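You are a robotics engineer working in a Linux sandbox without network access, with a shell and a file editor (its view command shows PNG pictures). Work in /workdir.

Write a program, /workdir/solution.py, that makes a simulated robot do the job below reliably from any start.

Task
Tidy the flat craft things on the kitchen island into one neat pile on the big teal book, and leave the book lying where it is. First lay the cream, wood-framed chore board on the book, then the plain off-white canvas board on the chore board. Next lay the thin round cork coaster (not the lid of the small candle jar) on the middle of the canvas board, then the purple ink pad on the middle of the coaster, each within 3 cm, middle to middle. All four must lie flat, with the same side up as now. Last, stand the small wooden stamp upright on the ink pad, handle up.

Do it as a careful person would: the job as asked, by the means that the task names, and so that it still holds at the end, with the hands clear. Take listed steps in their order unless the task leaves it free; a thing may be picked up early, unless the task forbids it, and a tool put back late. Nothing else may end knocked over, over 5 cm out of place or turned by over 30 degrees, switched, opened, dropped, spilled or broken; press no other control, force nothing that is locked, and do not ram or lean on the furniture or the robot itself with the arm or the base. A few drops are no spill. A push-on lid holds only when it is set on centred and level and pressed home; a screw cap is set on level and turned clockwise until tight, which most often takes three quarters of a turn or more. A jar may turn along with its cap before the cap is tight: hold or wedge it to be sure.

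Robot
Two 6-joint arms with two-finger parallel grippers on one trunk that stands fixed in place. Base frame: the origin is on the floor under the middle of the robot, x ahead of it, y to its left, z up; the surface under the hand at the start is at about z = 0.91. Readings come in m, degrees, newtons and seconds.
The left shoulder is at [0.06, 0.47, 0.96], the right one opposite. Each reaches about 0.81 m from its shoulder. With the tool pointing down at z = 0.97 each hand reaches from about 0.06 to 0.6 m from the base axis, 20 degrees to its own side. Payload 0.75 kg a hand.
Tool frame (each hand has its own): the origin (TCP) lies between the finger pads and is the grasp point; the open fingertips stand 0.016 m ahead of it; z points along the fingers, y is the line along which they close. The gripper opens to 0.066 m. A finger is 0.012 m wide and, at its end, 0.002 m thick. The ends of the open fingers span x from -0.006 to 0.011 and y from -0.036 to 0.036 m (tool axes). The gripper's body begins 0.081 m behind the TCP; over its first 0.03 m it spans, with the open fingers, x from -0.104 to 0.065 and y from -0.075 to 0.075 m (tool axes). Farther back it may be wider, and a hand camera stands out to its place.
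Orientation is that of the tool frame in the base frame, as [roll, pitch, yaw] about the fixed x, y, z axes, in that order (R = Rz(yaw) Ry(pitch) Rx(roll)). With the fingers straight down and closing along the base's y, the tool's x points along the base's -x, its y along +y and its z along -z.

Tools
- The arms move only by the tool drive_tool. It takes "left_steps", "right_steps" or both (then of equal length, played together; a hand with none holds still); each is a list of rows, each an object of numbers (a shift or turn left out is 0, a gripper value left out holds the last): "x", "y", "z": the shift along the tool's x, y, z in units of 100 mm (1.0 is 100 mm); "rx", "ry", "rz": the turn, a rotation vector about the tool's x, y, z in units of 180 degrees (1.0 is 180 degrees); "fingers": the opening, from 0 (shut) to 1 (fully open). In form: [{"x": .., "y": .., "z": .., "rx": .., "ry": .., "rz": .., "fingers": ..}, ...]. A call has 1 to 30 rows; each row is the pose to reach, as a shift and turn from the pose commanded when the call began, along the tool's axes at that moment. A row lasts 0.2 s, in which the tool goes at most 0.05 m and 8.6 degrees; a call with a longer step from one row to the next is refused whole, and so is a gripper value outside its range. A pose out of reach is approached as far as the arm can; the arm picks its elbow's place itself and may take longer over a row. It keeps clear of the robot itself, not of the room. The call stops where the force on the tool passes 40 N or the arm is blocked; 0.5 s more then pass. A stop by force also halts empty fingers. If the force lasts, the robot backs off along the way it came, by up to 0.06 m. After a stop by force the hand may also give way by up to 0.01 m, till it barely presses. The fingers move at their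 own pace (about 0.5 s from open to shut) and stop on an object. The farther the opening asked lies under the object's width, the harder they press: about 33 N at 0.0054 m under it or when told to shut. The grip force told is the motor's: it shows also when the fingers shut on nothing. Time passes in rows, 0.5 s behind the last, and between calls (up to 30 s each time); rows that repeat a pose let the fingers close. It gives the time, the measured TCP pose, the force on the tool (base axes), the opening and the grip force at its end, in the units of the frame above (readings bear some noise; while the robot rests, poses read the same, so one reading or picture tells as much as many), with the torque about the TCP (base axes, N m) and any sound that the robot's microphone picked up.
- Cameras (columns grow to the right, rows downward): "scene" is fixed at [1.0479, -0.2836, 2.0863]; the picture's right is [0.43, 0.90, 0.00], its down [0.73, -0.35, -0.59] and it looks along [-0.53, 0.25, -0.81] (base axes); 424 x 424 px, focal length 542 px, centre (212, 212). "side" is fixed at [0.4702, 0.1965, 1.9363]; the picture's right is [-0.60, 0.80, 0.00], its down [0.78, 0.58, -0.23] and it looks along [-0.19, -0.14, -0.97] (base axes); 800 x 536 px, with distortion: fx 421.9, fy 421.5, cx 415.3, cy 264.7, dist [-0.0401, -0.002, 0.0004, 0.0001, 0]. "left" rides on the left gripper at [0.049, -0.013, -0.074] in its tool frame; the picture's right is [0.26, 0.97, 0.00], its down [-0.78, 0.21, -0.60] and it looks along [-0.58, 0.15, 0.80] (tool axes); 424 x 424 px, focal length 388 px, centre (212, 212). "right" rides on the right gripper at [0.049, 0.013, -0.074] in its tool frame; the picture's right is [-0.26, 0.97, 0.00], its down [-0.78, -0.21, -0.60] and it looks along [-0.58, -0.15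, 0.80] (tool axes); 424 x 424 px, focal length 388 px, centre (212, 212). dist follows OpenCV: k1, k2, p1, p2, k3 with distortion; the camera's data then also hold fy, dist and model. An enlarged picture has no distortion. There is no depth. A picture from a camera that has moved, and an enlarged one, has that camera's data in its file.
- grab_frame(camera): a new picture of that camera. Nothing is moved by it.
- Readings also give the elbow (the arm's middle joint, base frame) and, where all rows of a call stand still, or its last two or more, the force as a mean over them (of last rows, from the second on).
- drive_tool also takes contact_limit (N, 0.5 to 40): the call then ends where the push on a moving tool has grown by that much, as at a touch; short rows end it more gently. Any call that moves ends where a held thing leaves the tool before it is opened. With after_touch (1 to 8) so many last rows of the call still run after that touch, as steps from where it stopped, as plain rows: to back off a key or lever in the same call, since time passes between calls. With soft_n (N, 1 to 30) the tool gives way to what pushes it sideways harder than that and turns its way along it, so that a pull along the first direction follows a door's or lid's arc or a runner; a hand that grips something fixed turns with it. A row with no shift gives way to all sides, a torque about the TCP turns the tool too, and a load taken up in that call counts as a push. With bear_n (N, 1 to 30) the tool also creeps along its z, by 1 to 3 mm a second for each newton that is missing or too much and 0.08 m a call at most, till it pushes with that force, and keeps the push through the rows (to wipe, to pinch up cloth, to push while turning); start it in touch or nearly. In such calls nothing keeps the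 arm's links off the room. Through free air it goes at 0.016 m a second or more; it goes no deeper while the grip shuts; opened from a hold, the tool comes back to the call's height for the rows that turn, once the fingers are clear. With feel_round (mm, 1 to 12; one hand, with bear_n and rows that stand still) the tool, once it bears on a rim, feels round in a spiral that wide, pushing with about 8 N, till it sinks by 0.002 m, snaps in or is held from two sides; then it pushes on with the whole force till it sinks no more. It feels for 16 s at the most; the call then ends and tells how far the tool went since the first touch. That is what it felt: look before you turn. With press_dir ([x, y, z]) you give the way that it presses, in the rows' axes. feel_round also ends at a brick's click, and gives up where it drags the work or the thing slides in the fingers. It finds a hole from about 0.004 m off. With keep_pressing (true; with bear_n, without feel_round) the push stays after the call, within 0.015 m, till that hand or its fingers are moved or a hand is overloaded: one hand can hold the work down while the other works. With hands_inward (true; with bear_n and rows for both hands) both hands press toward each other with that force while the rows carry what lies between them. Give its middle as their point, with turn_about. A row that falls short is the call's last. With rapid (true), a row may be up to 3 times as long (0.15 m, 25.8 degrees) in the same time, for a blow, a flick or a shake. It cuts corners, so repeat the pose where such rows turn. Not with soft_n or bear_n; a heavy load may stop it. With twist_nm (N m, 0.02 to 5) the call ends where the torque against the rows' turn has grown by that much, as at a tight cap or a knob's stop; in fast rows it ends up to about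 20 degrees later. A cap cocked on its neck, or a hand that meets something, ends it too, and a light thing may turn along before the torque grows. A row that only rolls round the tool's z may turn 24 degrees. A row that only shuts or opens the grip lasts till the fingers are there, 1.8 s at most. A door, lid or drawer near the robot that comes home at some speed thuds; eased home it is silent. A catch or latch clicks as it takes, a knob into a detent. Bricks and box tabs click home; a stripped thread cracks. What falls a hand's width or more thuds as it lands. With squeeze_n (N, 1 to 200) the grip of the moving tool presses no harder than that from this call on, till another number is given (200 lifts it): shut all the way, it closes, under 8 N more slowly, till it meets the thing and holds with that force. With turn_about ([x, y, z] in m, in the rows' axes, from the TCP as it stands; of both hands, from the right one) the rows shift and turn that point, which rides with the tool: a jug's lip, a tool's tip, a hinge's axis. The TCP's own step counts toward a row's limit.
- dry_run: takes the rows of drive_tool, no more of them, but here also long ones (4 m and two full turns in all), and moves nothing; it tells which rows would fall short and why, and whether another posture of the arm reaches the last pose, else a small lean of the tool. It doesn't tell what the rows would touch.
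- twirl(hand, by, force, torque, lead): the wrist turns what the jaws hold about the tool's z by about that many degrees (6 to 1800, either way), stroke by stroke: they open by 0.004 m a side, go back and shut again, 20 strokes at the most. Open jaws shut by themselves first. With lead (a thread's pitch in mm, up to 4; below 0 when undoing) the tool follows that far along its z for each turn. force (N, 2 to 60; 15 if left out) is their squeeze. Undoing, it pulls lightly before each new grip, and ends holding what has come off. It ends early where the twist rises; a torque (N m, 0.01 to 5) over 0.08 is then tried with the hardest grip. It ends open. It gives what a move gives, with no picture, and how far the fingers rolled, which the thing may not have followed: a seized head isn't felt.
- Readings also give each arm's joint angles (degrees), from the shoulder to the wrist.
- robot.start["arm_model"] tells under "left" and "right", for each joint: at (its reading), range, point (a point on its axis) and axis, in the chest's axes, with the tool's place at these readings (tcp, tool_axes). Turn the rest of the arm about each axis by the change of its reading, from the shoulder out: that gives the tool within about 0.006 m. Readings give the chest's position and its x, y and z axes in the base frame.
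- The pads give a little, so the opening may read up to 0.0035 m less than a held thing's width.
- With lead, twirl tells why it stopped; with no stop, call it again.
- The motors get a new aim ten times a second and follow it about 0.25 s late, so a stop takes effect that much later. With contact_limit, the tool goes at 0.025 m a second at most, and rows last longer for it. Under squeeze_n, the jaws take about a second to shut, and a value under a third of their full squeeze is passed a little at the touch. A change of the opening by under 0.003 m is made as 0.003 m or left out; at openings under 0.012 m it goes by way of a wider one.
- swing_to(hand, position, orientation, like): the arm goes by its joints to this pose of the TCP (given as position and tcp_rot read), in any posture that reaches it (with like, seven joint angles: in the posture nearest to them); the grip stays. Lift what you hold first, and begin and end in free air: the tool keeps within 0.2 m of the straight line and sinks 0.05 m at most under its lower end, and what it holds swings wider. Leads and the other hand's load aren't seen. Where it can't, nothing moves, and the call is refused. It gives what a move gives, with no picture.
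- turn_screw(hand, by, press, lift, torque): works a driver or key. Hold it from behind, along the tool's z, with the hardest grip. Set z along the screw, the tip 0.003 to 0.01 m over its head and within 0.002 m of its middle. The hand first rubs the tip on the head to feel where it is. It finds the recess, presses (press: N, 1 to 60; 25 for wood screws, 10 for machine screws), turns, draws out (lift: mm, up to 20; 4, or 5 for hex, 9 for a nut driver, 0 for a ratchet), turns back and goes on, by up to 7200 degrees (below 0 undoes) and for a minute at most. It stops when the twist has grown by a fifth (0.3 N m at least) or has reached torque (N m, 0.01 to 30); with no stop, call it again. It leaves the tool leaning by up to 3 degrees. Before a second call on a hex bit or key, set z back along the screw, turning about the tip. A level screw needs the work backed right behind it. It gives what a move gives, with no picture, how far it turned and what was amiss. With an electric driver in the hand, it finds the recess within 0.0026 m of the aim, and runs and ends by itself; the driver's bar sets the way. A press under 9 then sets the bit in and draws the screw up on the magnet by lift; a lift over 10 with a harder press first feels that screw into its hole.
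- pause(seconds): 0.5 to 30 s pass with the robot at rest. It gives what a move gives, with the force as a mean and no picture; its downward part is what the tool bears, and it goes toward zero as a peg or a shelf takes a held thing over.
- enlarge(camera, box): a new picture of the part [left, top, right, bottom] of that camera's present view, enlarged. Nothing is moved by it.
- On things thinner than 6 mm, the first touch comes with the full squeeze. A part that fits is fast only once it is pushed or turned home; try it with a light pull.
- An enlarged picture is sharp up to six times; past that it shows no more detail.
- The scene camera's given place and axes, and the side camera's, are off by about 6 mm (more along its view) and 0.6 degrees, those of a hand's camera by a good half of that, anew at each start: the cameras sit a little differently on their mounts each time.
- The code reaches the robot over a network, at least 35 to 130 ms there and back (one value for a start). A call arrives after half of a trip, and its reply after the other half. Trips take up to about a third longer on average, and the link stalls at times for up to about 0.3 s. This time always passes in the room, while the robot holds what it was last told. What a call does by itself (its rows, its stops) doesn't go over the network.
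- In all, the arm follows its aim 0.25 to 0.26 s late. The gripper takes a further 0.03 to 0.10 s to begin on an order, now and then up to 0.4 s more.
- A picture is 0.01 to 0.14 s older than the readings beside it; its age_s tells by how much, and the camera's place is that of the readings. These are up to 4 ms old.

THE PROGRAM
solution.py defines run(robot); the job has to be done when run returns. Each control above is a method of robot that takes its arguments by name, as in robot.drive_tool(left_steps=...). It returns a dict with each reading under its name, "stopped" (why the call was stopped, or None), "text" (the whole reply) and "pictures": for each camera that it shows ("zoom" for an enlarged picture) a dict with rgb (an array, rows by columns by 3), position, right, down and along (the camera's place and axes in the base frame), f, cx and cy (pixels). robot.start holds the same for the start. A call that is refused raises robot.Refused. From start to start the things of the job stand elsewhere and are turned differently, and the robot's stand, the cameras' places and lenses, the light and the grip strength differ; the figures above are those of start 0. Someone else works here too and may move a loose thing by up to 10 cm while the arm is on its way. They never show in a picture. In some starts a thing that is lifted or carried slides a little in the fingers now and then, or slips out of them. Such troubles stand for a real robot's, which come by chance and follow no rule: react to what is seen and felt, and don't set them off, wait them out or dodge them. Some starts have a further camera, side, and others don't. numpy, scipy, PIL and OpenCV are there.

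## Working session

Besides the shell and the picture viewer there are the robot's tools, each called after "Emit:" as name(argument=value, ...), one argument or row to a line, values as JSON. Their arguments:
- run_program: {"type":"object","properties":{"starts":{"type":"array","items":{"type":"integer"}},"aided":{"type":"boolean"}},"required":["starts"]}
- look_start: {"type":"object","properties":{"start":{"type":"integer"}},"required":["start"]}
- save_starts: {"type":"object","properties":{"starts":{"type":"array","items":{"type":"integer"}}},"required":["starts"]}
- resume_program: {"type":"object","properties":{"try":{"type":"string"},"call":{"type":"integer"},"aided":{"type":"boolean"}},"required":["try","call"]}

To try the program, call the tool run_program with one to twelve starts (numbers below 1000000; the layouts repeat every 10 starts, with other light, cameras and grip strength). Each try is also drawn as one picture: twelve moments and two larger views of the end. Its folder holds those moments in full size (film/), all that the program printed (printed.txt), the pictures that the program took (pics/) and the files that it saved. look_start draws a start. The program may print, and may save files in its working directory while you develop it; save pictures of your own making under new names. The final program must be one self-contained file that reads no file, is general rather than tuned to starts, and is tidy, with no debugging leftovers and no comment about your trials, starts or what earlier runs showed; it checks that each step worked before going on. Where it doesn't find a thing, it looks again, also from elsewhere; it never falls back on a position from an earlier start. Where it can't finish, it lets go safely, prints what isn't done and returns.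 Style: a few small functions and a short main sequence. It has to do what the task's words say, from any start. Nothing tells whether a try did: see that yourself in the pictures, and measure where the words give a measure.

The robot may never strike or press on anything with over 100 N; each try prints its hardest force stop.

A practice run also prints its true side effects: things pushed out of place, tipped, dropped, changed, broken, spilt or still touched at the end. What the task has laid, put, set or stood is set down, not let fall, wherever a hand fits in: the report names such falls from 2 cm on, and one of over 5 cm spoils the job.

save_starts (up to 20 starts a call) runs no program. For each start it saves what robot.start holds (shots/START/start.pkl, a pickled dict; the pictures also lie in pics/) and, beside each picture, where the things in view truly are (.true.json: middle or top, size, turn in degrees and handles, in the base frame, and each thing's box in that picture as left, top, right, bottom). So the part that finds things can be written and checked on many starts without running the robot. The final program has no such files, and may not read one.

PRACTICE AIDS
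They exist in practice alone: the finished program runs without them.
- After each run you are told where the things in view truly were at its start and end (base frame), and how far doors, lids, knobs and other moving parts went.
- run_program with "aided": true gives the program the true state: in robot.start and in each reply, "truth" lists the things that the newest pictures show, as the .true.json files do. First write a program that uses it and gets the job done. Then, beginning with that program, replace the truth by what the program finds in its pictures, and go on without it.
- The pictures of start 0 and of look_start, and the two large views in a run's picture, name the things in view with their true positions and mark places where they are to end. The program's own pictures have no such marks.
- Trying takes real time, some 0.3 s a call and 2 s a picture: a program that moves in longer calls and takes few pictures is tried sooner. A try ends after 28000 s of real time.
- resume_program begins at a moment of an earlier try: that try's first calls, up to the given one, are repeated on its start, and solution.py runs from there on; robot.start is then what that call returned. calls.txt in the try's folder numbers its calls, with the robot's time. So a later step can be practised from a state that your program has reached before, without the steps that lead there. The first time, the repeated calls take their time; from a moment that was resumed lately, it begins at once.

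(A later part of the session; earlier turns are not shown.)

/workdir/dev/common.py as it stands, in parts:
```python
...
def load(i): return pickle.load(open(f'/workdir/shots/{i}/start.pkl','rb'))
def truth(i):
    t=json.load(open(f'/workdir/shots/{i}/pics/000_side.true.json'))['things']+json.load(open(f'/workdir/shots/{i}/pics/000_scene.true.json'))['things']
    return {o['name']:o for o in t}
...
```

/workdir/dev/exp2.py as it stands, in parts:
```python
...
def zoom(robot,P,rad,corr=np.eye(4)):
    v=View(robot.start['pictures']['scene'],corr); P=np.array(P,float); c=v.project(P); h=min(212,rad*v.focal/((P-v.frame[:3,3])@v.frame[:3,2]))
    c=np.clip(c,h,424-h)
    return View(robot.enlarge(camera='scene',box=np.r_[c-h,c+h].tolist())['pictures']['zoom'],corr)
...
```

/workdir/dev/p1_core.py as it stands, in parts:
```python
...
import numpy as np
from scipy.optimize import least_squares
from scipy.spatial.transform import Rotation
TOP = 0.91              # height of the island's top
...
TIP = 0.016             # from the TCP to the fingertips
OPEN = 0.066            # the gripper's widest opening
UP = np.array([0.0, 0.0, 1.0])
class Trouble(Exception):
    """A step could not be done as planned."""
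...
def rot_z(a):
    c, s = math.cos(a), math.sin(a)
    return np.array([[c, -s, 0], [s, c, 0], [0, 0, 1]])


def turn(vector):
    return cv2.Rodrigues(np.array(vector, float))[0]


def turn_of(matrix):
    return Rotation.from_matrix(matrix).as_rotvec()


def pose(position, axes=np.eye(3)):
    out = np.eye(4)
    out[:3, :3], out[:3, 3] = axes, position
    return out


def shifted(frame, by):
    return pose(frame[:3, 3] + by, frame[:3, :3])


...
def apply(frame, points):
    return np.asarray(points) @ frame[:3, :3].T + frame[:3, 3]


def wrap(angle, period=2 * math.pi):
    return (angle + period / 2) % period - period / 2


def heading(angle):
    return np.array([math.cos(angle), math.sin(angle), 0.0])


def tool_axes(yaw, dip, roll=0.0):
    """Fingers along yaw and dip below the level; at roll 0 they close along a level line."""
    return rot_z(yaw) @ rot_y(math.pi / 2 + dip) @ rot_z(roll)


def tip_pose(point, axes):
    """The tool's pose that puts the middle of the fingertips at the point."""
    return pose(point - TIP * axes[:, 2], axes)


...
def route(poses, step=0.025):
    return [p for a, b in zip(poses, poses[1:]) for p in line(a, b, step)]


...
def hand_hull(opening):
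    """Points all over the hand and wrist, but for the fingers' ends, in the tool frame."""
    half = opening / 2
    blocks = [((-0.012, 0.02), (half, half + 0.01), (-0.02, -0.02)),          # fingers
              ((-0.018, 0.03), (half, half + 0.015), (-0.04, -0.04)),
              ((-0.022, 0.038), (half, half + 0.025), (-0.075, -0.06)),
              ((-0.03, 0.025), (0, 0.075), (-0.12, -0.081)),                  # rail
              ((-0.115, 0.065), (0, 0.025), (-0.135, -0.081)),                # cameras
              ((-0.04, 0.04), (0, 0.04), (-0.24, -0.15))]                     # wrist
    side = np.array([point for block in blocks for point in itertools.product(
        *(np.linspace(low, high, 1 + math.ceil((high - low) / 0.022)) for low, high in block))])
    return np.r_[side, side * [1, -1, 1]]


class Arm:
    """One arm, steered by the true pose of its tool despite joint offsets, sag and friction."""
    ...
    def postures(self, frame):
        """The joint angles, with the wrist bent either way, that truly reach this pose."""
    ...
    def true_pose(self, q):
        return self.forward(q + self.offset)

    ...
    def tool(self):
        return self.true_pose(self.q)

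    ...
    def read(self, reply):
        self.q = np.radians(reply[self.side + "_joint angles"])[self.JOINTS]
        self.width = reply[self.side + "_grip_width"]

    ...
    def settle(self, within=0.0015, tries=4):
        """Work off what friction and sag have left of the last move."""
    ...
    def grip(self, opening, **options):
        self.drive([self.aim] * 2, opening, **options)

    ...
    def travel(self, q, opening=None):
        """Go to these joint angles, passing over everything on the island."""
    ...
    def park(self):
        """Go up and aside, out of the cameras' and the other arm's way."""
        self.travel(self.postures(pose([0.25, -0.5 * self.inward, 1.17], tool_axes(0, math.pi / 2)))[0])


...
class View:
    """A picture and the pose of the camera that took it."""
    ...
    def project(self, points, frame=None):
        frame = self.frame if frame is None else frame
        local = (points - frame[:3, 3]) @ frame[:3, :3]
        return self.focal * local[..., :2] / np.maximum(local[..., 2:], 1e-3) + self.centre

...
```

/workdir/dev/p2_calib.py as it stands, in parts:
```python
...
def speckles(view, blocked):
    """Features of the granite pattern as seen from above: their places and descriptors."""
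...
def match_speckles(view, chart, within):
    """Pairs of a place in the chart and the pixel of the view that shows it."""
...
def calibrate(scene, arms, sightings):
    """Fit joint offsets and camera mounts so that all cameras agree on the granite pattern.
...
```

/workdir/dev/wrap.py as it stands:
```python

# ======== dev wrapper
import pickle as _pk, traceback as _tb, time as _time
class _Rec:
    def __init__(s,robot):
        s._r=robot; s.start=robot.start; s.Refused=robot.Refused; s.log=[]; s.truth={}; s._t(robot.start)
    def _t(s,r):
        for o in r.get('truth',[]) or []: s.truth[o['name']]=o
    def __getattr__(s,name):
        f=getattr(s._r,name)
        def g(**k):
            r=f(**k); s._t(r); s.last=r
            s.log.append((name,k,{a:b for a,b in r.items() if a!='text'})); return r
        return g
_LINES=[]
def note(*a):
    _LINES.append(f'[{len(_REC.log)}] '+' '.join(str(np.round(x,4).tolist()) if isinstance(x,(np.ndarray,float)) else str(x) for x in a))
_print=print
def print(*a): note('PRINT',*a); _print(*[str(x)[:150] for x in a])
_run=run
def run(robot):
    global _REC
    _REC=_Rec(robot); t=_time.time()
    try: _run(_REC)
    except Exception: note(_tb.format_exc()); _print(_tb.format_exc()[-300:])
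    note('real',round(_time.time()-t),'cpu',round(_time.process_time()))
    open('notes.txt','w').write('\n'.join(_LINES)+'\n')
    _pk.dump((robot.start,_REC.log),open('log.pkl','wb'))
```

View /workdir/dev/o.png

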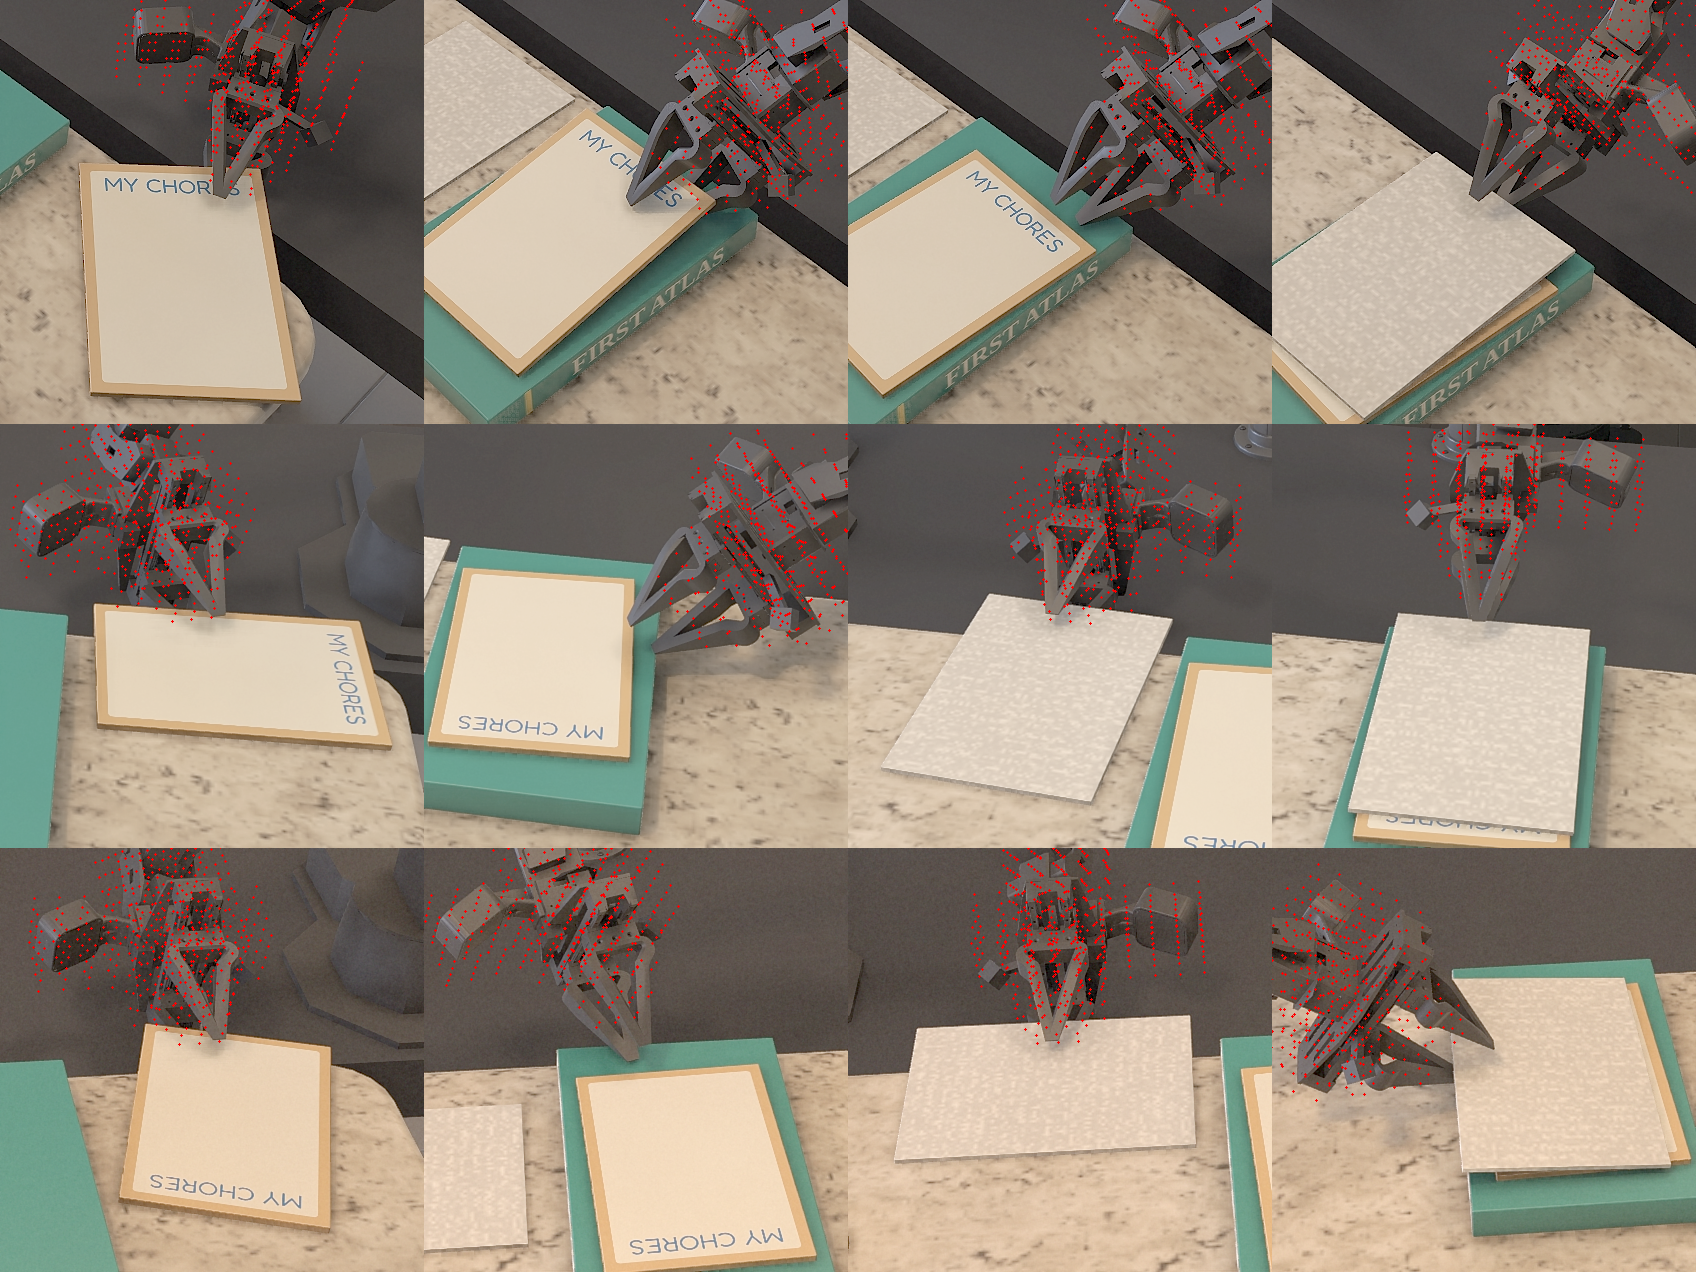

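```bash
cd /workdir && python3 - <<'E'
s=open('dev/p1_core.py').read()
s=s.replace("""              ((-0.115, 0.065), (0, 0.025), (-0.135, -0.081)),                # cameras
""","""              ((-0.112, -0.05), (0, 0.025), (-0.135, -0.078)),                # cameras
              ((0.045, 0.065), (0, 0.025), (-0.092, -0.07)),
""")
open('dev/p1_core.py','w').write(s)
E
cat > dev/p3_things.py <<'E'

# ---------------------------------------------------------------- things

SIZES = {                       # length, width and height
    "book": (0.27, 0.17, 0.028),
    "chore board": (0.2, 0.14, 0.006),
    "canvas board": (0.21, 0.148, 0.004),
    "coaster": (0.096, 0.096, 0.006),
    "ink pad": (0.08, 0.056, 0.012),
    "stamp": (0.044, 0.024, 0.058),
    "candle": (0.067, 0.067, 0.068),
}
PILE = ["book", "chore board", "canvas board", "coaster", "ink pad", "stamp"]
KNOB = 0.0105                   # radius of the ball on the stamp's handle


class Thing:
    """A box or a disc; its frame sits in its middle, with x along its length."""

    def __init__(self, name, frame, size=None):
        self.name, self.frame = name, frame
        self.half = np.array(SIZES[name] if size is None else size) / 2
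        self.round = name in ("coaster", "candle")

    def at(self, frame):
        return Thing(self.name, frame, 2 * self.half)

    @property
    def centre(self):
        return self.frame[:3, 3]

    @property
    def yaw(self):
        return math.atan2(self.frame[1, 0], self.frame[0, 0])

    @property
    def tilt(self):
        return math.acos(min(1, self.frame[2, 2]))

    @property
    def top(self):
        return self.centre[2] + self.half[2]

    def rim(self, per_side=12):
        """Points round the top face and their outward normals, in the thing's own frame."""
        if self.round:
            normals = np.array([heading(a) for a in np.linspace(0, 2 * math.pi, 4 * per_side, endpoint=False)])
            return (normals + UP) * self.half, normals
        normals = np.repeat([heading(k * math.pi / 2) for k in range(4)], per_side, axis=0)
        along = np.cross(UP, normals) * np.tile(np.linspace(-1, 1, per_side), 4)[:, None]
        return (normals + along + UP) * self.half, normals

    def outline(self, margin=0.0):
        return apply(self.frame, self.rim()[0] * (self.half + [margin, margin, 0]) / self.half)

    def radius(self, yaw):
        """How far it is from the middle to the rim in this direction."""
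        if self.round:
            return self.half[0]
        return 1 / np.max(np.abs(heading(yaw - self.yaw)) / self.half)

    def distances(self, points, axes=3):
        """How far the points are outside the thing, or with axes=2 outside its footprint."""
        local = np.abs((points - self.centre) @ self.frame[:3, :3])
        if self.round:
            local[..., :2] = np.hypot(local[..., :1], local[..., 1:2])
        return (local - self.half)[..., :axes].max(-1)

    def gap(self, other):
        """The room between two things as seen from above."""
        return min(self.distances(other.outline(), 2).min(), other.distances(self.outline(), 2).min())

    def lying(self, place, supports, yaw=None):
        """The thing as it comes to lie at this place, on the island and on the supports."""
        level = rot_z(self.yaw if yaw is None else yaw)
        under = np.concatenate([self.rim()[0] * (k, k, 0) for k in np.linspace(0, 1, 12)]) @ level.T
        heights = np.full(len(under), TOP)
        for thing in supports:
            heights = np.maximum(heights, thing.top * (thing.distances(under + (*place[:2], thing.top), 2) < 0))
        height, slope = heights[0], np.zeros(2)
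        if height < heights.max():
            # It rests on the plane over all these heights that is lowest at its middle.
            plane = linprog([1, 0, 0], -np.c_[np.ones(len(under)), under[:, :2]], -heights, bounds=(None, None)).x
            height, slope = plane[0], np.arctan(plane[1:])
        return self.at(pose([*place[:2], height + self.half[2]], turn([slope[1], -slope[0], 0]) @ level))


def apart(a, b):
    """The level distance between two points."""
    return math.dist(a[:2], b[:2])
E
sed -i 's/^from scipy.optimize import least_squares/from scipy.optimize import least_squares, linprog/' dev/p1_core.py
cat > dev/p5_plan.py <<'E'

# ---------------------------------------------------------------- planning

def is_clear(arm, poses, obstacles, opening):
    """Whether the hand keeps off the obstacles and the arm's own foot at all these poses."""
    hull = hand_hull(opening)
    points = np.concatenate([apply(frame, hull) for frame in poses])
    if np.linalg.norm(points[:, :2] - arm.shoulder[:2], axis=1).min() < 0.13:
        return False
    return all(thing.distances(points).min() > 0.006 for thing in obstacles)


def first_posture(arm, poses):
    """Joint angles at the first pose from which the arm follows all the others smoothly."""
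    if not all(arm.postures(frame) for frame in poses):
        return None
    for q in sorted(arm.postures(poses[0]), key=lambda q: abs(q[3])):
        track = arm.track(route(poses), q)
        if track is not None and min(abs(p[4]) for p in track) > 0.2:
            return q
    return None


class Drag:
    """A way to slide a thing through some places, with the shut fingers pressed on its top."""

    PRESS = 0.007

    def __init__(self, arm, thing, places, supports, yaw, dip):
        self.arm, self.thing, self.places, self.supports = arm, thing, places, supports
        self.axes = tool_axes(yaw, dip)
        self.touch = np.array([min(0.02, 0.25 * thing.half[1]), 0, thing.half[2] + FINGER * math.cos(dip)])

    def stations(self, thing, place):
        """The thing at short steps on its way to a place."""
        count = 1 + math.ceil(apart(thing.centre, place) / 0.012)
        return [thing.lying(point, self.supports) for point in np.linspace(thing.centre[:2], place[:2], count)]

    def tool_on(self, thing, height):
        return tip_pose(thing.centre + self.touch + height * UP, self.axes)

    def works(self, obstacles):
        stations = [self.thing]
        for place in self.places:
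            stations += self.stations(stations[-1], place)
        for other in obstacles:
            if other.top > self.thing.centre[2] and other.name in SIZES:
                gaps = [thing.gap(other) for thing in stations]
                if min(gaps) < min(0.006, gaps[0] - 0.002):
                    return False
        poses = [self.tool_on(self.thing, 0.025), *(self.tool_on(thing, 0) for thing in stations), self.tool_on(stations[-1], 0.025)]
        self.start = first_posture(self.arm, poses)
        return self.start is not None and is_clear(self.arm, poses, obstacles, 0)


class Carry:
    """A way to take a thing, turn it by twist and set its middle down at the goal."""

    def __init__(self, arm, thing, goal, yaw, dip, twist):
        self.arm, self.thing, self.goal = arm, thing, goal
        self.yaw, self.dip, self.twist = yaw, dip, twist

    def tool_for(self, centre, twist, clearance):
        """The tool's pose that holds the thing over a point, its lowest edge so high above where it lands."""
        frame, level = (pose(np.zeros(3), tool_axes(self.yaw + twist, dip, self.roll)) for dip in (self.dip, self.level))
        rim = self.thing.rim()[0]
        hanging = apply(frame @ self.held, rim)
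        lowest = hanging[:, 2].argmin()
        lying = centre + (level @ self.held)[:3, :3] @ rim[lowest]
        return shifted(frame, lying - hanging[lowest] + clearance * UP)

    def path(self):
        """The poses from just above where the thing lies to just above the goal."""
        start = np.r_[self.thing.centre[:2], max(self.goal[2], self.thing.centre[2])]
        return [self.tool_for(start + (self.goal - start) * k, self.twist * k, self.clearance) for k in np.linspace(0, 1, 7)]

    def works(self, obstacles):
        if not self.arm.postures(self.approach[-1]):
            return False
        path, release = self.path(), self.release()
        self.start = first_posture(self.arm, [*self.approach, *path, *release])
        if self.start is None or not is_clear(self.arm, route([*self.approach, *path, release[0]]), obstacles, self.opening):
            return False
        underside = self.thing.rim()[0] * [1, 1, -1]
        swept = np.concatenate([apply(frame @ self.held, underside) for frame in route(path)])
        return is_clear(self.arm, release[1:], obstacles, OPEN) and all(thing.distances(swept).min() > 0.008 for thing in obstacles)


class Pinch(Carry):
    """Taking a flat thing by the faces of its overhang, and letting it slide off the lower finger."""

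    GRIP_DIP, RELEASE_DIP = math.radians(12), math.radians(55)
    opening, clearance, level = 0.03, 0.016, 0.0

    def __init__(self, arm, thing, goal, yaw, dip, twist, depth):
        super().__init__(arm, thing, goal, yaw, dip, twist)
        self.roll = -arm.inward * math.pi / 2
        tip = thing.centre - (thing.radius(yaw) - depth) * heading(yaw)
        grasp = tip_pose(tip, tool_axes(yaw, self.GRIP_DIP, self.roll))
        back = shifted(grasp, -(depth + 0.015) * heading(yaw))
        self.approach = [shifted(back, 0.03 * UP), back, grasp]
        self.held = np.linalg.inv(tip_pose(tip, tool_axes(yaw, 0, self.roll))) @ thing.frame

    def works(self, obstacles):
        short_of_palm = apply(self.held, self.thing.rim()[0])[:, 2].min() > -0.055
        return short_of_palm and super().works(obstacles)

    def release(self):
        """The poses that land the far edge, tip the open lower finger down and draw it out."""
        ahead = heading(self.yaw + self.twist)
        level = pose(np.zeros(3), tool_axes(self.yaw + self.twist, 0, self.roll))
        level = shifted(level, self.goal - (level @ self.held)[:3, 3])
        lying, tip = self.thing.at(level @ self.held), apply(level, (0, 0, TIP))
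        depth = 0.001 * np.sum(lying.distances(tip - np.outer(np.arange(0, 0.1, 0.001), ahead), 2) < 0)
        under = tip - depth * (1 - math.cos(self.RELEASE_DIP)) * ahead + (0.002 - lying.half[2]) * UP
        axes = tool_axes(self.yaw + self.twist, self.RELEASE_DIP, self.roll)
        lowered = tip_pose(under + (OPEN / 2 + 0.002) * axes[:, 1] * np.sign(axes[2, 1]), axes)
        drawn = shifted(lowered, -(depth * math.cos(self.RELEASE_DIP) + 0.025) * ahead)
        return [self.tool_for(self.goal, self.twist, 0), lowered, drawn, shifted(drawn, 0.03 * UP - 0.01 * ahead)]


class Grasp(Carry):
    """Taking the ink pad by its long sides or the stamp by its knob."""

    opening, roll = OPEN, 0.0

    def __init__(self, arm, thing, goal, yaw, dip, twist, clearance):
        super().__init__(arm, thing, goal, yaw, dip, twist)
        self.level, self.clearance = dip, clearance
        axes = tool_axes(yaw, dip)
        if thing.name == "stamp":
            grasp = pose(thing.centre + (thing.half[2] - KNOB) * UP - 0.004 * axes[:, 2], axes)
        else:
            grasp = tip_pose(thing.centre + (0.002 + FINGER * math.cos(dip) - thing.half[2]) * UP, axes)
        self.away = -0.025 * axes[:, 2] + 0.015 * UP
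        self.approach = [shifted(grasp, self.away), grasp]
        self.held = np.linalg.inv(grasp) @ thing.frame

    def release(self):
        landed = self.tool_for(self.goal, self.twist, 0)
        return [landed, shifted(landed, rot_z(self.twist) @ self.away)]


def twists(thing, book, period):
    """Turns that leave the thing more or less square with the book, and how far askew."""
    if thing.round or thing.name == "stamp":
        return [(0, twist) for twist in np.radians(np.arange(-90, 91, 15))]
    square = wrap(book.yaw - thing.yaw, period)
    return [(abs(off), twist + off) for twist in (square, square - math.copysign(period, square))
            for off in np.radians([0, -10, 10, -25, 25, -45, 45, -70, 70])]


def pinches(bench, thing, goal):
    """Ways to pinch the thing at the island's edge, where it lies or after a drag, with their costs."""
    book, edge = bench.things["book"], bench.edge
    deep, shallow, inside = (0.022, 0.017, 0.014) if thing.round else (0.032, 0.024, 0.022)
    beside = sum(np.ptp(each.outline()[:, 1]) / 2 for each in (book, thing)) + 0.018
    lane = book.centre[1] + math.copysign(beside, thing.centre[1] - book.centre[1])
    for arm, yaw in itertools.product(bench.arms, np.radians(np.arange(-50, 51, 10))):
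        radius, gap = thing.radius(yaw), 0.005 + 0.008 * abs(math.sin(yaw))
        depth = radius - (thing.centre[0] - edge + gap) / math.cos(yaw)
        spots = []
        if depth >= shallow and thing.centre[0] - edge > inside and thing.tilt < 0.05 and abs(thing.centre[1] - lane) < 0.06:
            spots.append((10 * max(0, deep - depth), thing, min(depth, deep)))
        x = edge - gap + (radius - deep) * math.cos(yaw)
        if x - edge > inside + 0.005:
            spots.append((0.6, thing.lying((x, lane), []), deep))
        for (extra, lying, depth), (askew, twist), dip in itertools.product(
                spots, twists(thing, book, math.pi), np.radians([8, 14, 20, 26])):
            cost = extra + 5 * askew + 0.3 * abs(yaw) + 0.15 * abs(twist) + radius * (2 + 15 * math.sin(dip))
            yield cost + 2 * apart(arm.shoulder, lying.centre), partial(Pinch, arm, lying, goal, yaw, dip, twist, depth)


def grasps(bench, thing, goal):
    """Ways to grasp the thing where it is, or the ink pad also after a drag, with their costs."""
    book, stamp = bench.things["book"], thing.name == "stamp"
    spots = [(0, thing)] if thing.tilt < 0.2 else []
    if not stamp:
        places = itertools.product(bench.edge + np.arange(0.12, 0.4, 0.06), book.centre[1] + np.arange(-0.2, 0.21, 0.05))
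        spots += [(3 + 10 * apart(place, thing.centre), thing.lying(place, [])) for place in places]
        spots = [(extra, lying) for extra, lying in spots if lying is thing or lying.gap(book) > 0.05]
    for arm, (extra, lying) in itertools.product(bench.arms, spots):
        outward = math.atan2(*(lying.centre - arm.shoulder)[1::-1])
        yaws = outward + np.radians(np.arange(-45, 46, 15)) if stamp else thing.yaw + np.array([0, math.pi])
        for yaw, dip, (askew, twist), clearance in itertools.product(
                yaws, np.radians(np.arange(15 if stamp else 40, 91, 5)), twists(thing, book, math.pi / 2), (0.016, 0.04)):
            cost = extra + 0.5 * askew + 0.2 * abs(wrap(yaw - outward)) + 0.1 * abs(twist) + abs(dip - 1.1) + 10 * clearance
            yield cost + apart(arm.shoulder, lying.centre), partial(Grasp, arm, lying, goal, yaw, dip, twist, clearance)


def drags(bench, thing, place):
    """Ways to drag the thing to a place, straight or round a corner, with their costs."""
    corners = [(thing.centre[0], place[1]), (place[0], thing.centre[1])]
    for arm, via, dip, aside in itertools.product(
            bench.arms, [[], *([corner] for corner in corners)], np.radians([90, 75, 60, 45, 30]), (0, -0.6, 0.6)):
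        outward = math.atan2(*(thing.centre - arm.shoulder)[1::-1])
        cost = len(via) - dip + 0.2 * abs(aside) + 2 * apart(arm.shoulder, thing.centre)
        yield cost, partial(Drag, arm, thing, [*via, place], bench.supports(thing.name), outward + aside, dip)


def working(ways, obstacles):
    """Those of the ways that work, the cheapest first."""
    return (way for way in (make() for _, make in sorted(ways, key=lambda way: way[0])) if way.works(obstacles))


def next_move(bench, thing, goal):
    """The Carry that brings the thing to the goal, or the Drag that has to come first."""
    obstacles, flat = bench.obstacles(thing.name), thing.name not in ("ink pad", "stamp")
    if flat and thing.top > goal[2] and thing.tilt < 0.05:
        return next(working(drags(bench, thing, goal), obstacles), None)
    tried = set()
    for carry in working((pinches if flat else grasps)(bench, thing, goal), obstacles):
        if carry.thing is thing:
            return carry
        if tuple(carry.thing.centre) not in tried:
            tried.add(tuple(carry.thing.centre))
            for drag in working(drags(bench, thing, carry.thing.centre), obstacles):
                return drag
    return None
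E
sed -i 's/^OPEN = 0.066 .*/FINGER = 0.011          # from there to their lower corner\n&/' dev/p1_core.py
cat > dev/p4_bench0.py <<'E'

class Bench:
    """The robot at the island and what it has seen there."""

    def __init__(self, robot):
        self.robot = robot
        self.arms = [Arm(robot, side) for side in ("left", "right")]
        self.correction = np.eye(4)         # the scene camera's true pose in its given one
        self.things, self.edge = {}, None

    def supports(self, name):
        return [self.things[other] for other in PILE[:PILE.index(name)] if other in self.things] if name in PILE else []

    def obstacles(self, name):
        return [Thing("island", pose([self.edge + 0.5, 0, TOP - 0.3]), (1, 2, 0.6)),
                Thing("robot's plate", pose([0, 0, 0.735]), (0.37, 1.2, 0.2)),
                *(thing for thing in self.things.values() if thing.name != name)]

    def zoom(self, point, radius):
        scene = View(self.robot.start["pictures"]["scene"], self.correction)
        size = np.array(scene.rgb.shape[1::-1])
        half = min(size.min() / 2, radius * scene.focal / np.linalg.norm(point - scene.frame[:3, 3]))
        middle = np.clip(scene.project(np.asarray(point)), half, size - half)
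        reply = self.robot.enlarge(camera="scene", box=np.r_[middle - half, middle + half].tolist())
        return View(reply["pictures"]["zoom"], self.correction)
E
cat > dev/aid.py <<'E'

# ======== dev aid
NAMES={'book':'first atlas book','chore board':'chore board','canvas board':'canvas board','coaster':'cork coaster','ink pad':'ink pad','stamp':'chore stamp','candle':'cork candle lid'}
def tthing(truth,n):
    o=truth[NAMES[n]]; yaw=math.radians(o['yaw']+(90 if n=='chore board' else 0)); c=list(o['centre'])
    if n=='candle': c[2]=0.944
    return Thing(n,pose(c,rot_z(math.radians(1) if n=='book' else yaw)))
E
cat > dev/t_plan.py <<'E'
import sys,time; sys.path.insert(0,'/workdir'); sys.path.insert(0,'/workdir/dev')
import common, solution as S, numpy as np
class Rb: pass
for i in range(10):
    r=Rb(); r.start=common.load(i); tr=common.truth(i); b=S.Bench(r)
    b.things=T={n:S.tthing(tr,n) for n in S.NAMES}; book=T['book']; b.edge=book.centre[0]-0.155; sup=book
    for n in S.PILE[1:]:
        goal=np.r_[book.centre[:2],sup.top+T[n].half[2]]
        for k in range(3):
            t=T[n]; t0=time.time(); p=S.next_move(b,t,goal)
            if isinstance(p,S.Drag):
                print(i,n.ljust(12),p.arm.side,'drag',[(np.array(x[:2])-t.centre[:2]).round(3) for x in p.places],'dip',round(np.degrees(np.arcsin(-p.axes[2,2]))),round(time.time()-t0,1)); T[n]=t.lying(p.places[-1],[]); continue
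            if p: print(i,n.ljust(12),p.arm.side,'phi',round(np.degrees(S.wrap(t.yaw,np.pi))),'in',round(p.thing.centre[0]-b.edge,3),'yaw,twist,dip',np.degrees([p.yaw,p.twist,p.dip]).round(),p.clearance,'askew',round(np.degrees(S.wrap(t.yaw+p.twist-book.yaw,np.pi))),np.degrees(p.start).round(),round(time.time()-t0,1))
            else: print(i,n,'NONE',time.time()-t0)
            break
        sup=T[n]=t.at(S.pose(goal))
E
cat dev/p1_core.py dev/p2_calib.py dev/p3_things.py dev/p4_bench0.py dev/p5_plan.py dev/aid.py > solution.py; python3 dev/t_plan.py
```

```text
0 chore board  left drag [array([-0.021,  0.008])] dip 90 0.1
0 chore board  left phi -2 in 0.063 yaw,twist,dip [10.  3.  8.] 0.016 askew 0 [103.  11. 137. -64.  91.  61.] 0.0
0 canvas board right drag [array([-0.057,  0.003])] dip 90 0.0
0 canvas board right phi -18 in 0.073 yaw,twist,dip [ 0. 19.  8.] 0.016 askew 0 [101.  20. 121. -74.  87.  52.] 0.0
0 coaster      right drag [array([-0.043,  0.244])] dip 90 0.3
0 coaster      right phi -85 in 0.021 yaw,twist,dip [ 0. 15. 26.] 0.016 askew -71 [ 98.  27. 108. -76.  87.  46.] 0.3
0 ink pad      left phi 5 in 0.364 yaw,twist,dip [ 5. -4. 65.] 0.016 askew 0 [ 22.  30.  68. -13.  60.  31.] 0.1
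0 stamp        left phi 40 in 0.369 yaw,twist,dip [-32.   0.  50.] 0.016 askew 39 [32. 35. 59.  0. 46.  0.] 0.1
1 chore board  left drag [array([-0.072, -0.006])] dip 90 0.1
1 chore board  left phi 45 in 0.053 yaw,twist,dip [ 20. -44.  14.] 0.016 askew 0 [101.  19. 124. -58.  98.  58.] 0.1
1 canvas board right drag [array([-0.056,  0.02 ])] dip 90 0.0
1 canvas board right phi 1 in 0.068 yaw,twist,dip [0. 0. 8.] 0.016 askew 0 [101.  17. 126. -74.  87.  54.] 0.0
1 coaster      right drag [array([-0.169,  0.233])] dip 90 0.3
1 coaster      right phi -31 in 0.021 yaw,twist,dip [ 0.  0. 26.] 0.016 askew -32 [ 99.  20. 120. -76.  86.  51.] 0.2
1 ink pad      left drag [array([-0.138,  0.   ]), array([-0.138, -0.036])] dip 75 3.1
1 ink pad      left phi 18 in 0.24 yaw,twist,dip [ 18. -17.  65.] 0.016 askew 0 [ 38.  18.  87. -23.  63.  65.] 0.1
1 stamp        left phi 69 in 0.318 yaw,twist,dip [-29.   0.  65.] 0.016 askew 68 [29. 28. 65.  0. 62.  0.] 0.0
2 chore board  left drag [array([-0.073,  0.004])] dip 90 0.2
2 chore board  left phi -87 in 0.031 yaw,twist,dip [ 30. -92.  14.] 0.016 askew 0 [  96.   18.  124.  126. -101. -120.] 0.1
2 canvas board right drag [array([-0.014, -0.002])] dip 90 0.0
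2 canvas board right phi -4 in 0.068 yaw,twist,dip [0. 5. 8.] 0.016 askew 0 [100.  23. 116. -75.  87.  50.] 0.0
2 coaster      right drag [array([-0.103,  0.228])] dip 90 0.3
2 coaster      right phi 79 in 0.021 yaw,twist,dip [ 0. 15. 26.] 0.016 askew -87 [ 98.  27. 108. -76.  87.  46.] 0.2
2 ink pad      left phi -87 in 0.353 yaw,twist,dip [273.  -2.  60.] 0.04 askew -90 [  5.  43.  46.  30.  86. -83.] 0.3
2 stamp        left phi 14 in 0.349 yaw,twist,dip [-26.   0.  65.] 0.016 askew 13 [26. 33. 58.  0. 65.  0.] 0.0
3 chore board  left drag [array([-0.03 , -0.033])] dip 90 0.1
3 chore board  left phi -16 in 0.067 yaw,twist,dip [-10.  17.   8.] 0.016 askew 0 [ 92.  -0. 156. -93.  76.  65.] 0.0
3 canvas board right drag [array([-0.068, -0.001])] dip 90 0.0
3 canvas board right phi -2 in 0.068 yaw,twist,dip [0. 3. 8.] 0.016 askew 0 [ 92.  16. 128. -81.  82.  54.] 0.0
3 coaster      right drag [array([-0.051,  0.22 ])] dip 90 0.3
3 coaster      right phi 45 in 0.021 yaw,twist,dip [ 0. 15. 26.] 0.016 askew 59 [ 91.  20. 121. -82.  81.  51.] 0.3
3 ink pad      left phi -89 in 0.269 yaw,twist,dip [271.   0.  65.] 0.016 askew -90 [ 15.  39.  52.  24.  82. -76.] 0.2
3 stamp        left phi -38 in 0.384 yaw,twist,dip [-47. -15.  25.] 0.016 askew -54 [ 26.  44.  58.  54.  23. -60.] 0.2
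4 chore board  left drag [array([-0.028, -0.007])] dip 90 0.2
4 chore board  left phi 65 in 0.05 yaw,twist,dip [ 40. -64.  14.] 0.016 askew 0 [ 91.  24. 113. -50. 106.  58.] 0.1
4 canvas board right drag [array([-0.082,  0.006])] dip 90 0.2
4 canvas board right phi 22 in 0.03 yaw,twist,dip [ 30. -21.   8.] 0.016 askew 0 [109.  -1. 156. -95.  75.  65.] 0.0
4 coaster      right drag [array([-0.09 ,  0.239])] dip 90 0.3
4 coaster      right phi -77 in 0.021 yaw,twist,dip [ 0. 15. 26.] 0.016 askew -63 [ 98.  27. 108. -76.  87.  46.] 0.2
4 ink pad      left phi 33 in 0.364 yaw,twist,dip [ 33. -22.  70.] 0.016 askew 10 [ 25.  42.  46. -17.  82.  58.] 0.2
4 stamp        left phi 67 in 0.268 yaw,twist,dip [-22.   0.  65.] 0.016 askew 66 [22. 11. 92.  0. 53.  0.] 0.0
5 chore board  left drag [array([-0.034, -0.014])] dip 90 0.2
5 chore board  left phi 73 in 0.057 yaw,twist,dip [ 40. -72.  14.] 0.016 askew 0 [ 91.  26. 111. -50. 107.  57.] 0.1
5 canvas board right drag [array([-0.073,  0.019])] dip 90 0.0
5 canvas board right phi -6 in 0.069 yaw,twist,dip [0. 7. 8.] 0.016 askew 0 [100.  22. 117. -75.  87.  50.] 0.0
5 coaster      right drag [array([-0.032,  0.223])] dip 90 0.3
5 coaster      right phi -3 in 0.021 yaw,twist,dip [ 0. 15. 26.] 0.016 askew 11 [ 98.  27. 108. -76.  87.  46.] 0.2
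5 ink pad      left phi -13 in 0.277 yaw,twist,dip [-13.  14.  65.] 0.016 askew 0 [19. 11. 97. -4. 47.  8.] 0.1
5 stamp        left phi -83 in 0.382 yaw,twist,dip [-26.   0.  55.] 0.016 askew -84 [26. 34. 59.  0. 52.  0.] 0.1
6 chore board  left drag [array([-0.075, -0.033])] dip 90 0.1
6 chore board  left phi -19 in 0.044 yaw,twist,dip [30. 20. 14.] 0.016 askew 0 [ 96.  14. 132. -53.  99.  63.] 0.1
6 canvas board right drag [array([-0.045,  0.018])] dip 90 0.0
6 canvas board right phi 1 in 0.067 yaw,twist,dip [20.  0.  8.] 0.016 askew 0 [ 99.  15. 130. -92.  74.  54.] 0.0
6 coaster      right drag [array([-0.171,  0.248])] dip 90 0.5
6 coaster      left phi -84 in 0.021 yaw,twist,dip [ 0.  0. 26.] 0.016 askew -85 [ 96.  41.  81. -77.  89.  33.] 0.4
6 ink pad      left phi 18 in 0.355 yaw,twist,dip [ 18. -17.  65.] 0.016 askew 0 [ 17.  25.  75. -16.  59.  40.] 0.1
6 stamp        left phi 19 in 0.338 yaw,twist,dip [-29.   0.  65.] 0.016 askew 18 [29. 34. 54.  0. 66.  0.] 0.0
7 chore board  left drag [array([-0.047, -0.016])] dip 90 0.1
7 chore board  left phi 38 in 0.061 yaw,twist,dip [ 10. -37.  14.] 0.016 askew 0 [ 96.   5. 147. -70.  87.  63.] 0.1
7 canvas board right drag [array([-0.039,  0.004])] dip 90 0.0
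7 canvas board right phi -12 in 0.07 yaw,twist,dip [ 0. 13.  8.] 0.016 askew 0 [ 92.  21. 120. -81.  82.  51.] 0.0
7 coaster      right drag [array([-0.092,  0.228])] dip 90 0.3
7 coaster      right phi -82 in 0.021 yaw,twist,dip [ 0. 30. 26.] 0.016 askew -53 [ 90.  26. 109. -81.  82.  45.] 0.3
7 ink pad      left phi -50 in 0.301 yaw,twist,dip [310. -39.  65.] 0.016 askew -90 [ 12.  29.  69.  17.  63. -43.] 0.1
7 stamp        left phi -40 in 0.395 yaw,twist,dip [-17.   0.  50.] 0.016 askew -41 [17. 37. 56.  0. 47.  0.] 0.0
8 chore board  left drag [array([-0.111,  0.005])] dip 90 0.2
8 chore board  left phi 61 in 0.047 yaw,twist,dip [ 40. -60.  14.] 0.016 askew 0 [ 91.  24. 114. -50. 106.  58.] 0.1
8 canvas board right drag [array([-0.045,  0.008])] dip 90 0.0
8 canvas board right phi 0 in 0.067 yaw,twist,dip [10.  1.  8.] 0.016 askew 0 [101.  17. 128. -82.  81.  54.] 0.0
8 coaster      right drag [array([-0.138,  0.236])] dip 90 0.3
8 coaster      right phi 84 in 0.021 yaw,twist,dip [ 0. 15. 26.] 0.016 askew -82 [ 98.  27. 108. -76.  87.  46.] 0.2
8 ink pad      left phi -38 in 0.359 yaw,twist,dip [-38.  39.  65.] 0.04 askew 0 [  9.  27.  73.  14.  59. -34.] 0.4
8 stamp        left phi -84 in 0.315 yaw,twist,dip [-24.   0.  65.] 0.016 askew -85 [24. 22. 75.  0. 58.  0.] 0.0
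9 chore board  left drag [array([-0.077, -0.033])] dip 90 0.1
9 chore board  left phi -16 in 0.067 yaw,twist,dip [-10.  17.   8.] 0.016 askew 0 [107.   1. 154. -79.  82.  65.] 0.0
9 canvas board right drag [array([-0.093,  0.01 ])] dip 90 0.1
9 canvas board right phi -90 in 0.037 yaw,twist,dip [ 0. 91. 14.] 0.016 askew 0 [ 102.   14.  132.  107.  -87. -123.] 0.1
9 coaster      right drag [array([-0.167,  0.233])] dip 90 0.2
9 coaster      right phi 84 in 0.021 yaw,twist,dip [ 0.  0. 26.] 0.016 askew 83 [ 99.  20. 120. -76.  86.  51.] 0.2
9 ink pad      left phi 26 in 0.402 yaw,twist,dip [ 26. -25.  50.] 0.016 askew 0 [ 33.  43.  50. -36.  68.  67.] 0.1
9 stamp        left phi 41 in 0.364 yaw,twist,dip [-32.   0.  50.] 0.016 askew 40 [32. 35. 60.  0. 45.  0.] 0.1
```

```bash
cd /workdir && sed -i 's/if min(gaps) < min(0.006, gaps\[0\] - 0.002):/if min(gaps) < min(0.012, gaps[0] - 0.002):/' dev/p5_plan.py && cat > dev/p6_act.py <<'E'

# ---------------------------------------------------------------- moving things

def still_there(bench, thing):
    """The thing as seen now, with the hand about to touch it."""
    seen = bench.look(thing.name)
    if apart(seen.centre, thing.centre) > 0.008:
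        raise Trouble(f"the {thing.name} has moved")
    return seen


def slide(bench, drag):
    """Press on the thing and slide it along, in strokes that are checked by eye."""
    arm = drag.arm
    arm.travel(drag.start, opening=0)
    thing = still_there(bench, drag.thing)
    arm.move(drag.tool_on(thing, 0.004), step=0.012)
    arm.settle(0.002)
    arm.move(drag.tool_on(thing, -drag.PRESS), step=0.006)
    dev(arm, 'pressed')
    for place in drag.places:
        for _ in range(4):
            if apart(thing.centre, place) < 0.003:
                break
            ahead = (arm.true_pose(arm.goal) - drag.tool_on(thing, 0))[:3, 3] * [1, 1, 0]
            stroke = [shifted(drag.tool_on(station, -drag.PRESS), ahead) for station in drag.stations(thing, place)[1:]]
            if np.linalg.norm(ahead) > 0.025 or stroke[-1][0, 3] < bench.edge + 0.012:
                raise Trouble(f"the {thing.name} doesn't follow the fingers")
            arm.move(*stroke)
            dev(arm, 'dragged')
            bench.things[thing.name] = thing.lying(place, drag.supports)
            thing = bench.look(thing.name)
    arm.move(shifted(arm.tool, 0.008 * UP), shifted(arm.tool, 0.02 * UP))


def take(bench, carry):
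    """Close the fingers on the thing and lift it."""
    arm = carry.arm
    arm.travel(carry.start, carry.opening)
    arm.settle(0.003)
    dev(arm, 'ready', True)
    off = (still_there(bench, carry.thing).centre - carry.thing.centre) * [1, 1, 0]
    *way, grasp = (shifted(frame, off) for frame in carry.approach)
    arm.move(*way, shifted(grasp, -0.008 * grasp[:3, 2]), step=0.012)
    arm.settle()
    arm.move(grasp, step=0.006)
    arm.settle(tries=2)
    dev(arm, 'at grasp', True)
    arm.grip(0)
    dev(arm, 'gripped')
    if arm.width < 0.0012:
        raise Trouble(f"missed the {carry.thing.name}")


def bring(bench, carry):
    """Carry the thing over the goal and see how it now sits in the fingers."""
    arm, name = carry.arm, carry.thing.name
    path = carry.path()
    arm.move(path[0], step=0.012)
    dev(arm, 'lifted', True)
    arm.move(*path[1:], step=0.02)
    arm.settle()
    dev(arm, 'hover', True)
    if arm.width < 0.0012:
        raise Trouble(f"the {name} slipped out")
    bench.things[name] = carry.thing.at(arm.tool @ carry.held)
    seen = bench.look(name, held=True)
    note('   held off', seen.centre - (arm.tool @ carry.held)[:3, 3])


def set_down(bench, carry):
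    arm = carry.arm
    landed, *away = carry.release()
    arm.move(shifted(landed, 0.005 * UP), step=0.008)
    arm.settle()
    arm.move(landed, step=0.006)
    arm.settle(tries=1)
    dev(arm, 'landed', True)
    arm.grip(max(0.02, carry.opening))
    dev(arm, 'opened')
    for frame in away:
        arm.move(frame, step=0.012, opening=OPEN)
        arm.settle(0.003, tries=1)
        dev(arm, 'away')
    bench.things[carry.thing.name] = carry.thing.at(pose(carry.goal, rot_z(carry.thing.yaw + carry.twist)))


def run(robot):
    bench = Bench(robot)
    setup(bench)
    for below, name in zip(PILE, PILE[1:]):
        for attempt in range(6):
            for arm in bench.arms:
                arm.park()
            base, thing = bench.look(below), bench.look(name)
            goal = np.r_[base.centre[:2], base.top + thing.half[2]]
            note('STATE', name, thing.centre - goal, round(math.degrees(wrap(thing.yaw - base.yaw, math.pi))))
            if apart(thing.centre, goal) < 0.012 and abs(thing.centre[2] - goal[2]) < 0.003:
                break
            move = next_move(bench, thing, goal)
            if move is None:
                return print('no move', name)
            try:
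                if isinstance(move, Drag):
                    note('DRAG', move.arm.side, np.array(move.places[-1][:2]))
                    slide(bench, move)
                else:
                    note('CARRY', move.arm.side, np.degrees([move.yaw, move.twist, move.dip]))
                    take(bench, move)
                    bring(bench, move)
                    set_down(bench, move)
            except Trouble as trouble:
                print(trouble)
                move.arm.grip(OPEN) if not isinstance(move, Drag) else None
        else:
            return print('failed', name)
    print('done')
E
cat > dev/aid2.py <<'E'
R=math.radians
CUR=['book']
def look(self,name,held=False):
    t=self.things[name]; CUR[0]=name
    self.zoom(t.centre,t.half.max()*1.25+0.05); self.things[name]=tthing(self.robot.truth,name); return self.things[name]
Bench.look=look
def dev(a,tag,pic=False):
    r=a.robot; F=r.last.get(a.side+'_ft_force')
    if pic: r.grab_frame(camera=a.side)
    if pic or tag=='away': _B.zoom(a.tool[:3,3],0.12)
    o=r.truth[NAMES[CUR[0]]]
    note('  ',tag.ljust(8),'tip',apply(a.tool,[0,0,TIP]),'miss',(a.tool-a.true_pose(a.goal))[:3,3],'F',F,'w',a.width,*((o['centre'],o['yaw'],o['tilt'],o['foot_top_z']) if pic or tag=='away' else ()))
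def setup(b):
    global _B; _B=b; robot=b.robot
    for a in b.arms: a.park()
    robot.grab_frame(camera='scene')
    C=np.array([[0.45,0.22,0.91],[0.45,-0.2,0.91],[0.7,0.15,0.91]]); Z=[b.zoom(P,0.24) for P in C]
    b.things={n:tthing(robot.truth,n) for n in NAMES if NAMES[n] in robot.truth}; b.edge=b.things['book'].centre[0]-0.155
    F=[speckles(z,[t.outline(0.015) for t in b.things.values()]) for z in Z]
    own=[np.argmin([np.linalg.norm(f[0]-P,axis=1) for P in C],axis=0)==k for k,f in enumerate(F)]
    chart=tuple(np.concatenate([f[i][o] for f,o in zip(F,own)]) for i in(0,1))
    S=[]
    for a in b.arms:
        m=-a.inward
        for x,y,z,yaw,dip,roll in((0.5,0.22,1.08,-20,80,0),(0.42,0.3,1.1,-60,85,50),(0.38,0.25,1.12,0,40,90),(0.48,0.1,1.12,-50,45,80)):
            T=pose([x,y*m,z],tool_axes(R(yaw*m),R(dip),R(roll*m)))
            a.travel(min(a.postures(T),key=lambda q:np.abs(q-a.q).sum())); a.read(robot.pause(seconds=0.5))
            v=View(robot.grab_frame(camera=a.side)['pictures'][a.side]); mm=match_speckles(v,chart,0.09)
            if mm: S.append((a,a.q,v,*mm))
            else: note('no match',a.side)
        a.park()
    b.correction=calibrate(Z[0],b.arms,S)
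    for a in b.arms: note(a.side,np.degrees(a.offset).round(2),a.mount[:3,3],np.degrees(turn_of(a.mount[:3,:3])))
    note('scene',np.degrees(turn_of(b.correction[:3,:3])),b.correction[:3,3])
E
cat dev/p1_core.py dev/p2_calib.py dev/p3_things.py dev/p4_bench0.py dev/p5_plan.py dev/p6_act.py dev/aid.py dev/aid2.py dev/wrap.py > solution.py; python3 -c "import solution"
```

```text
(no output)
```

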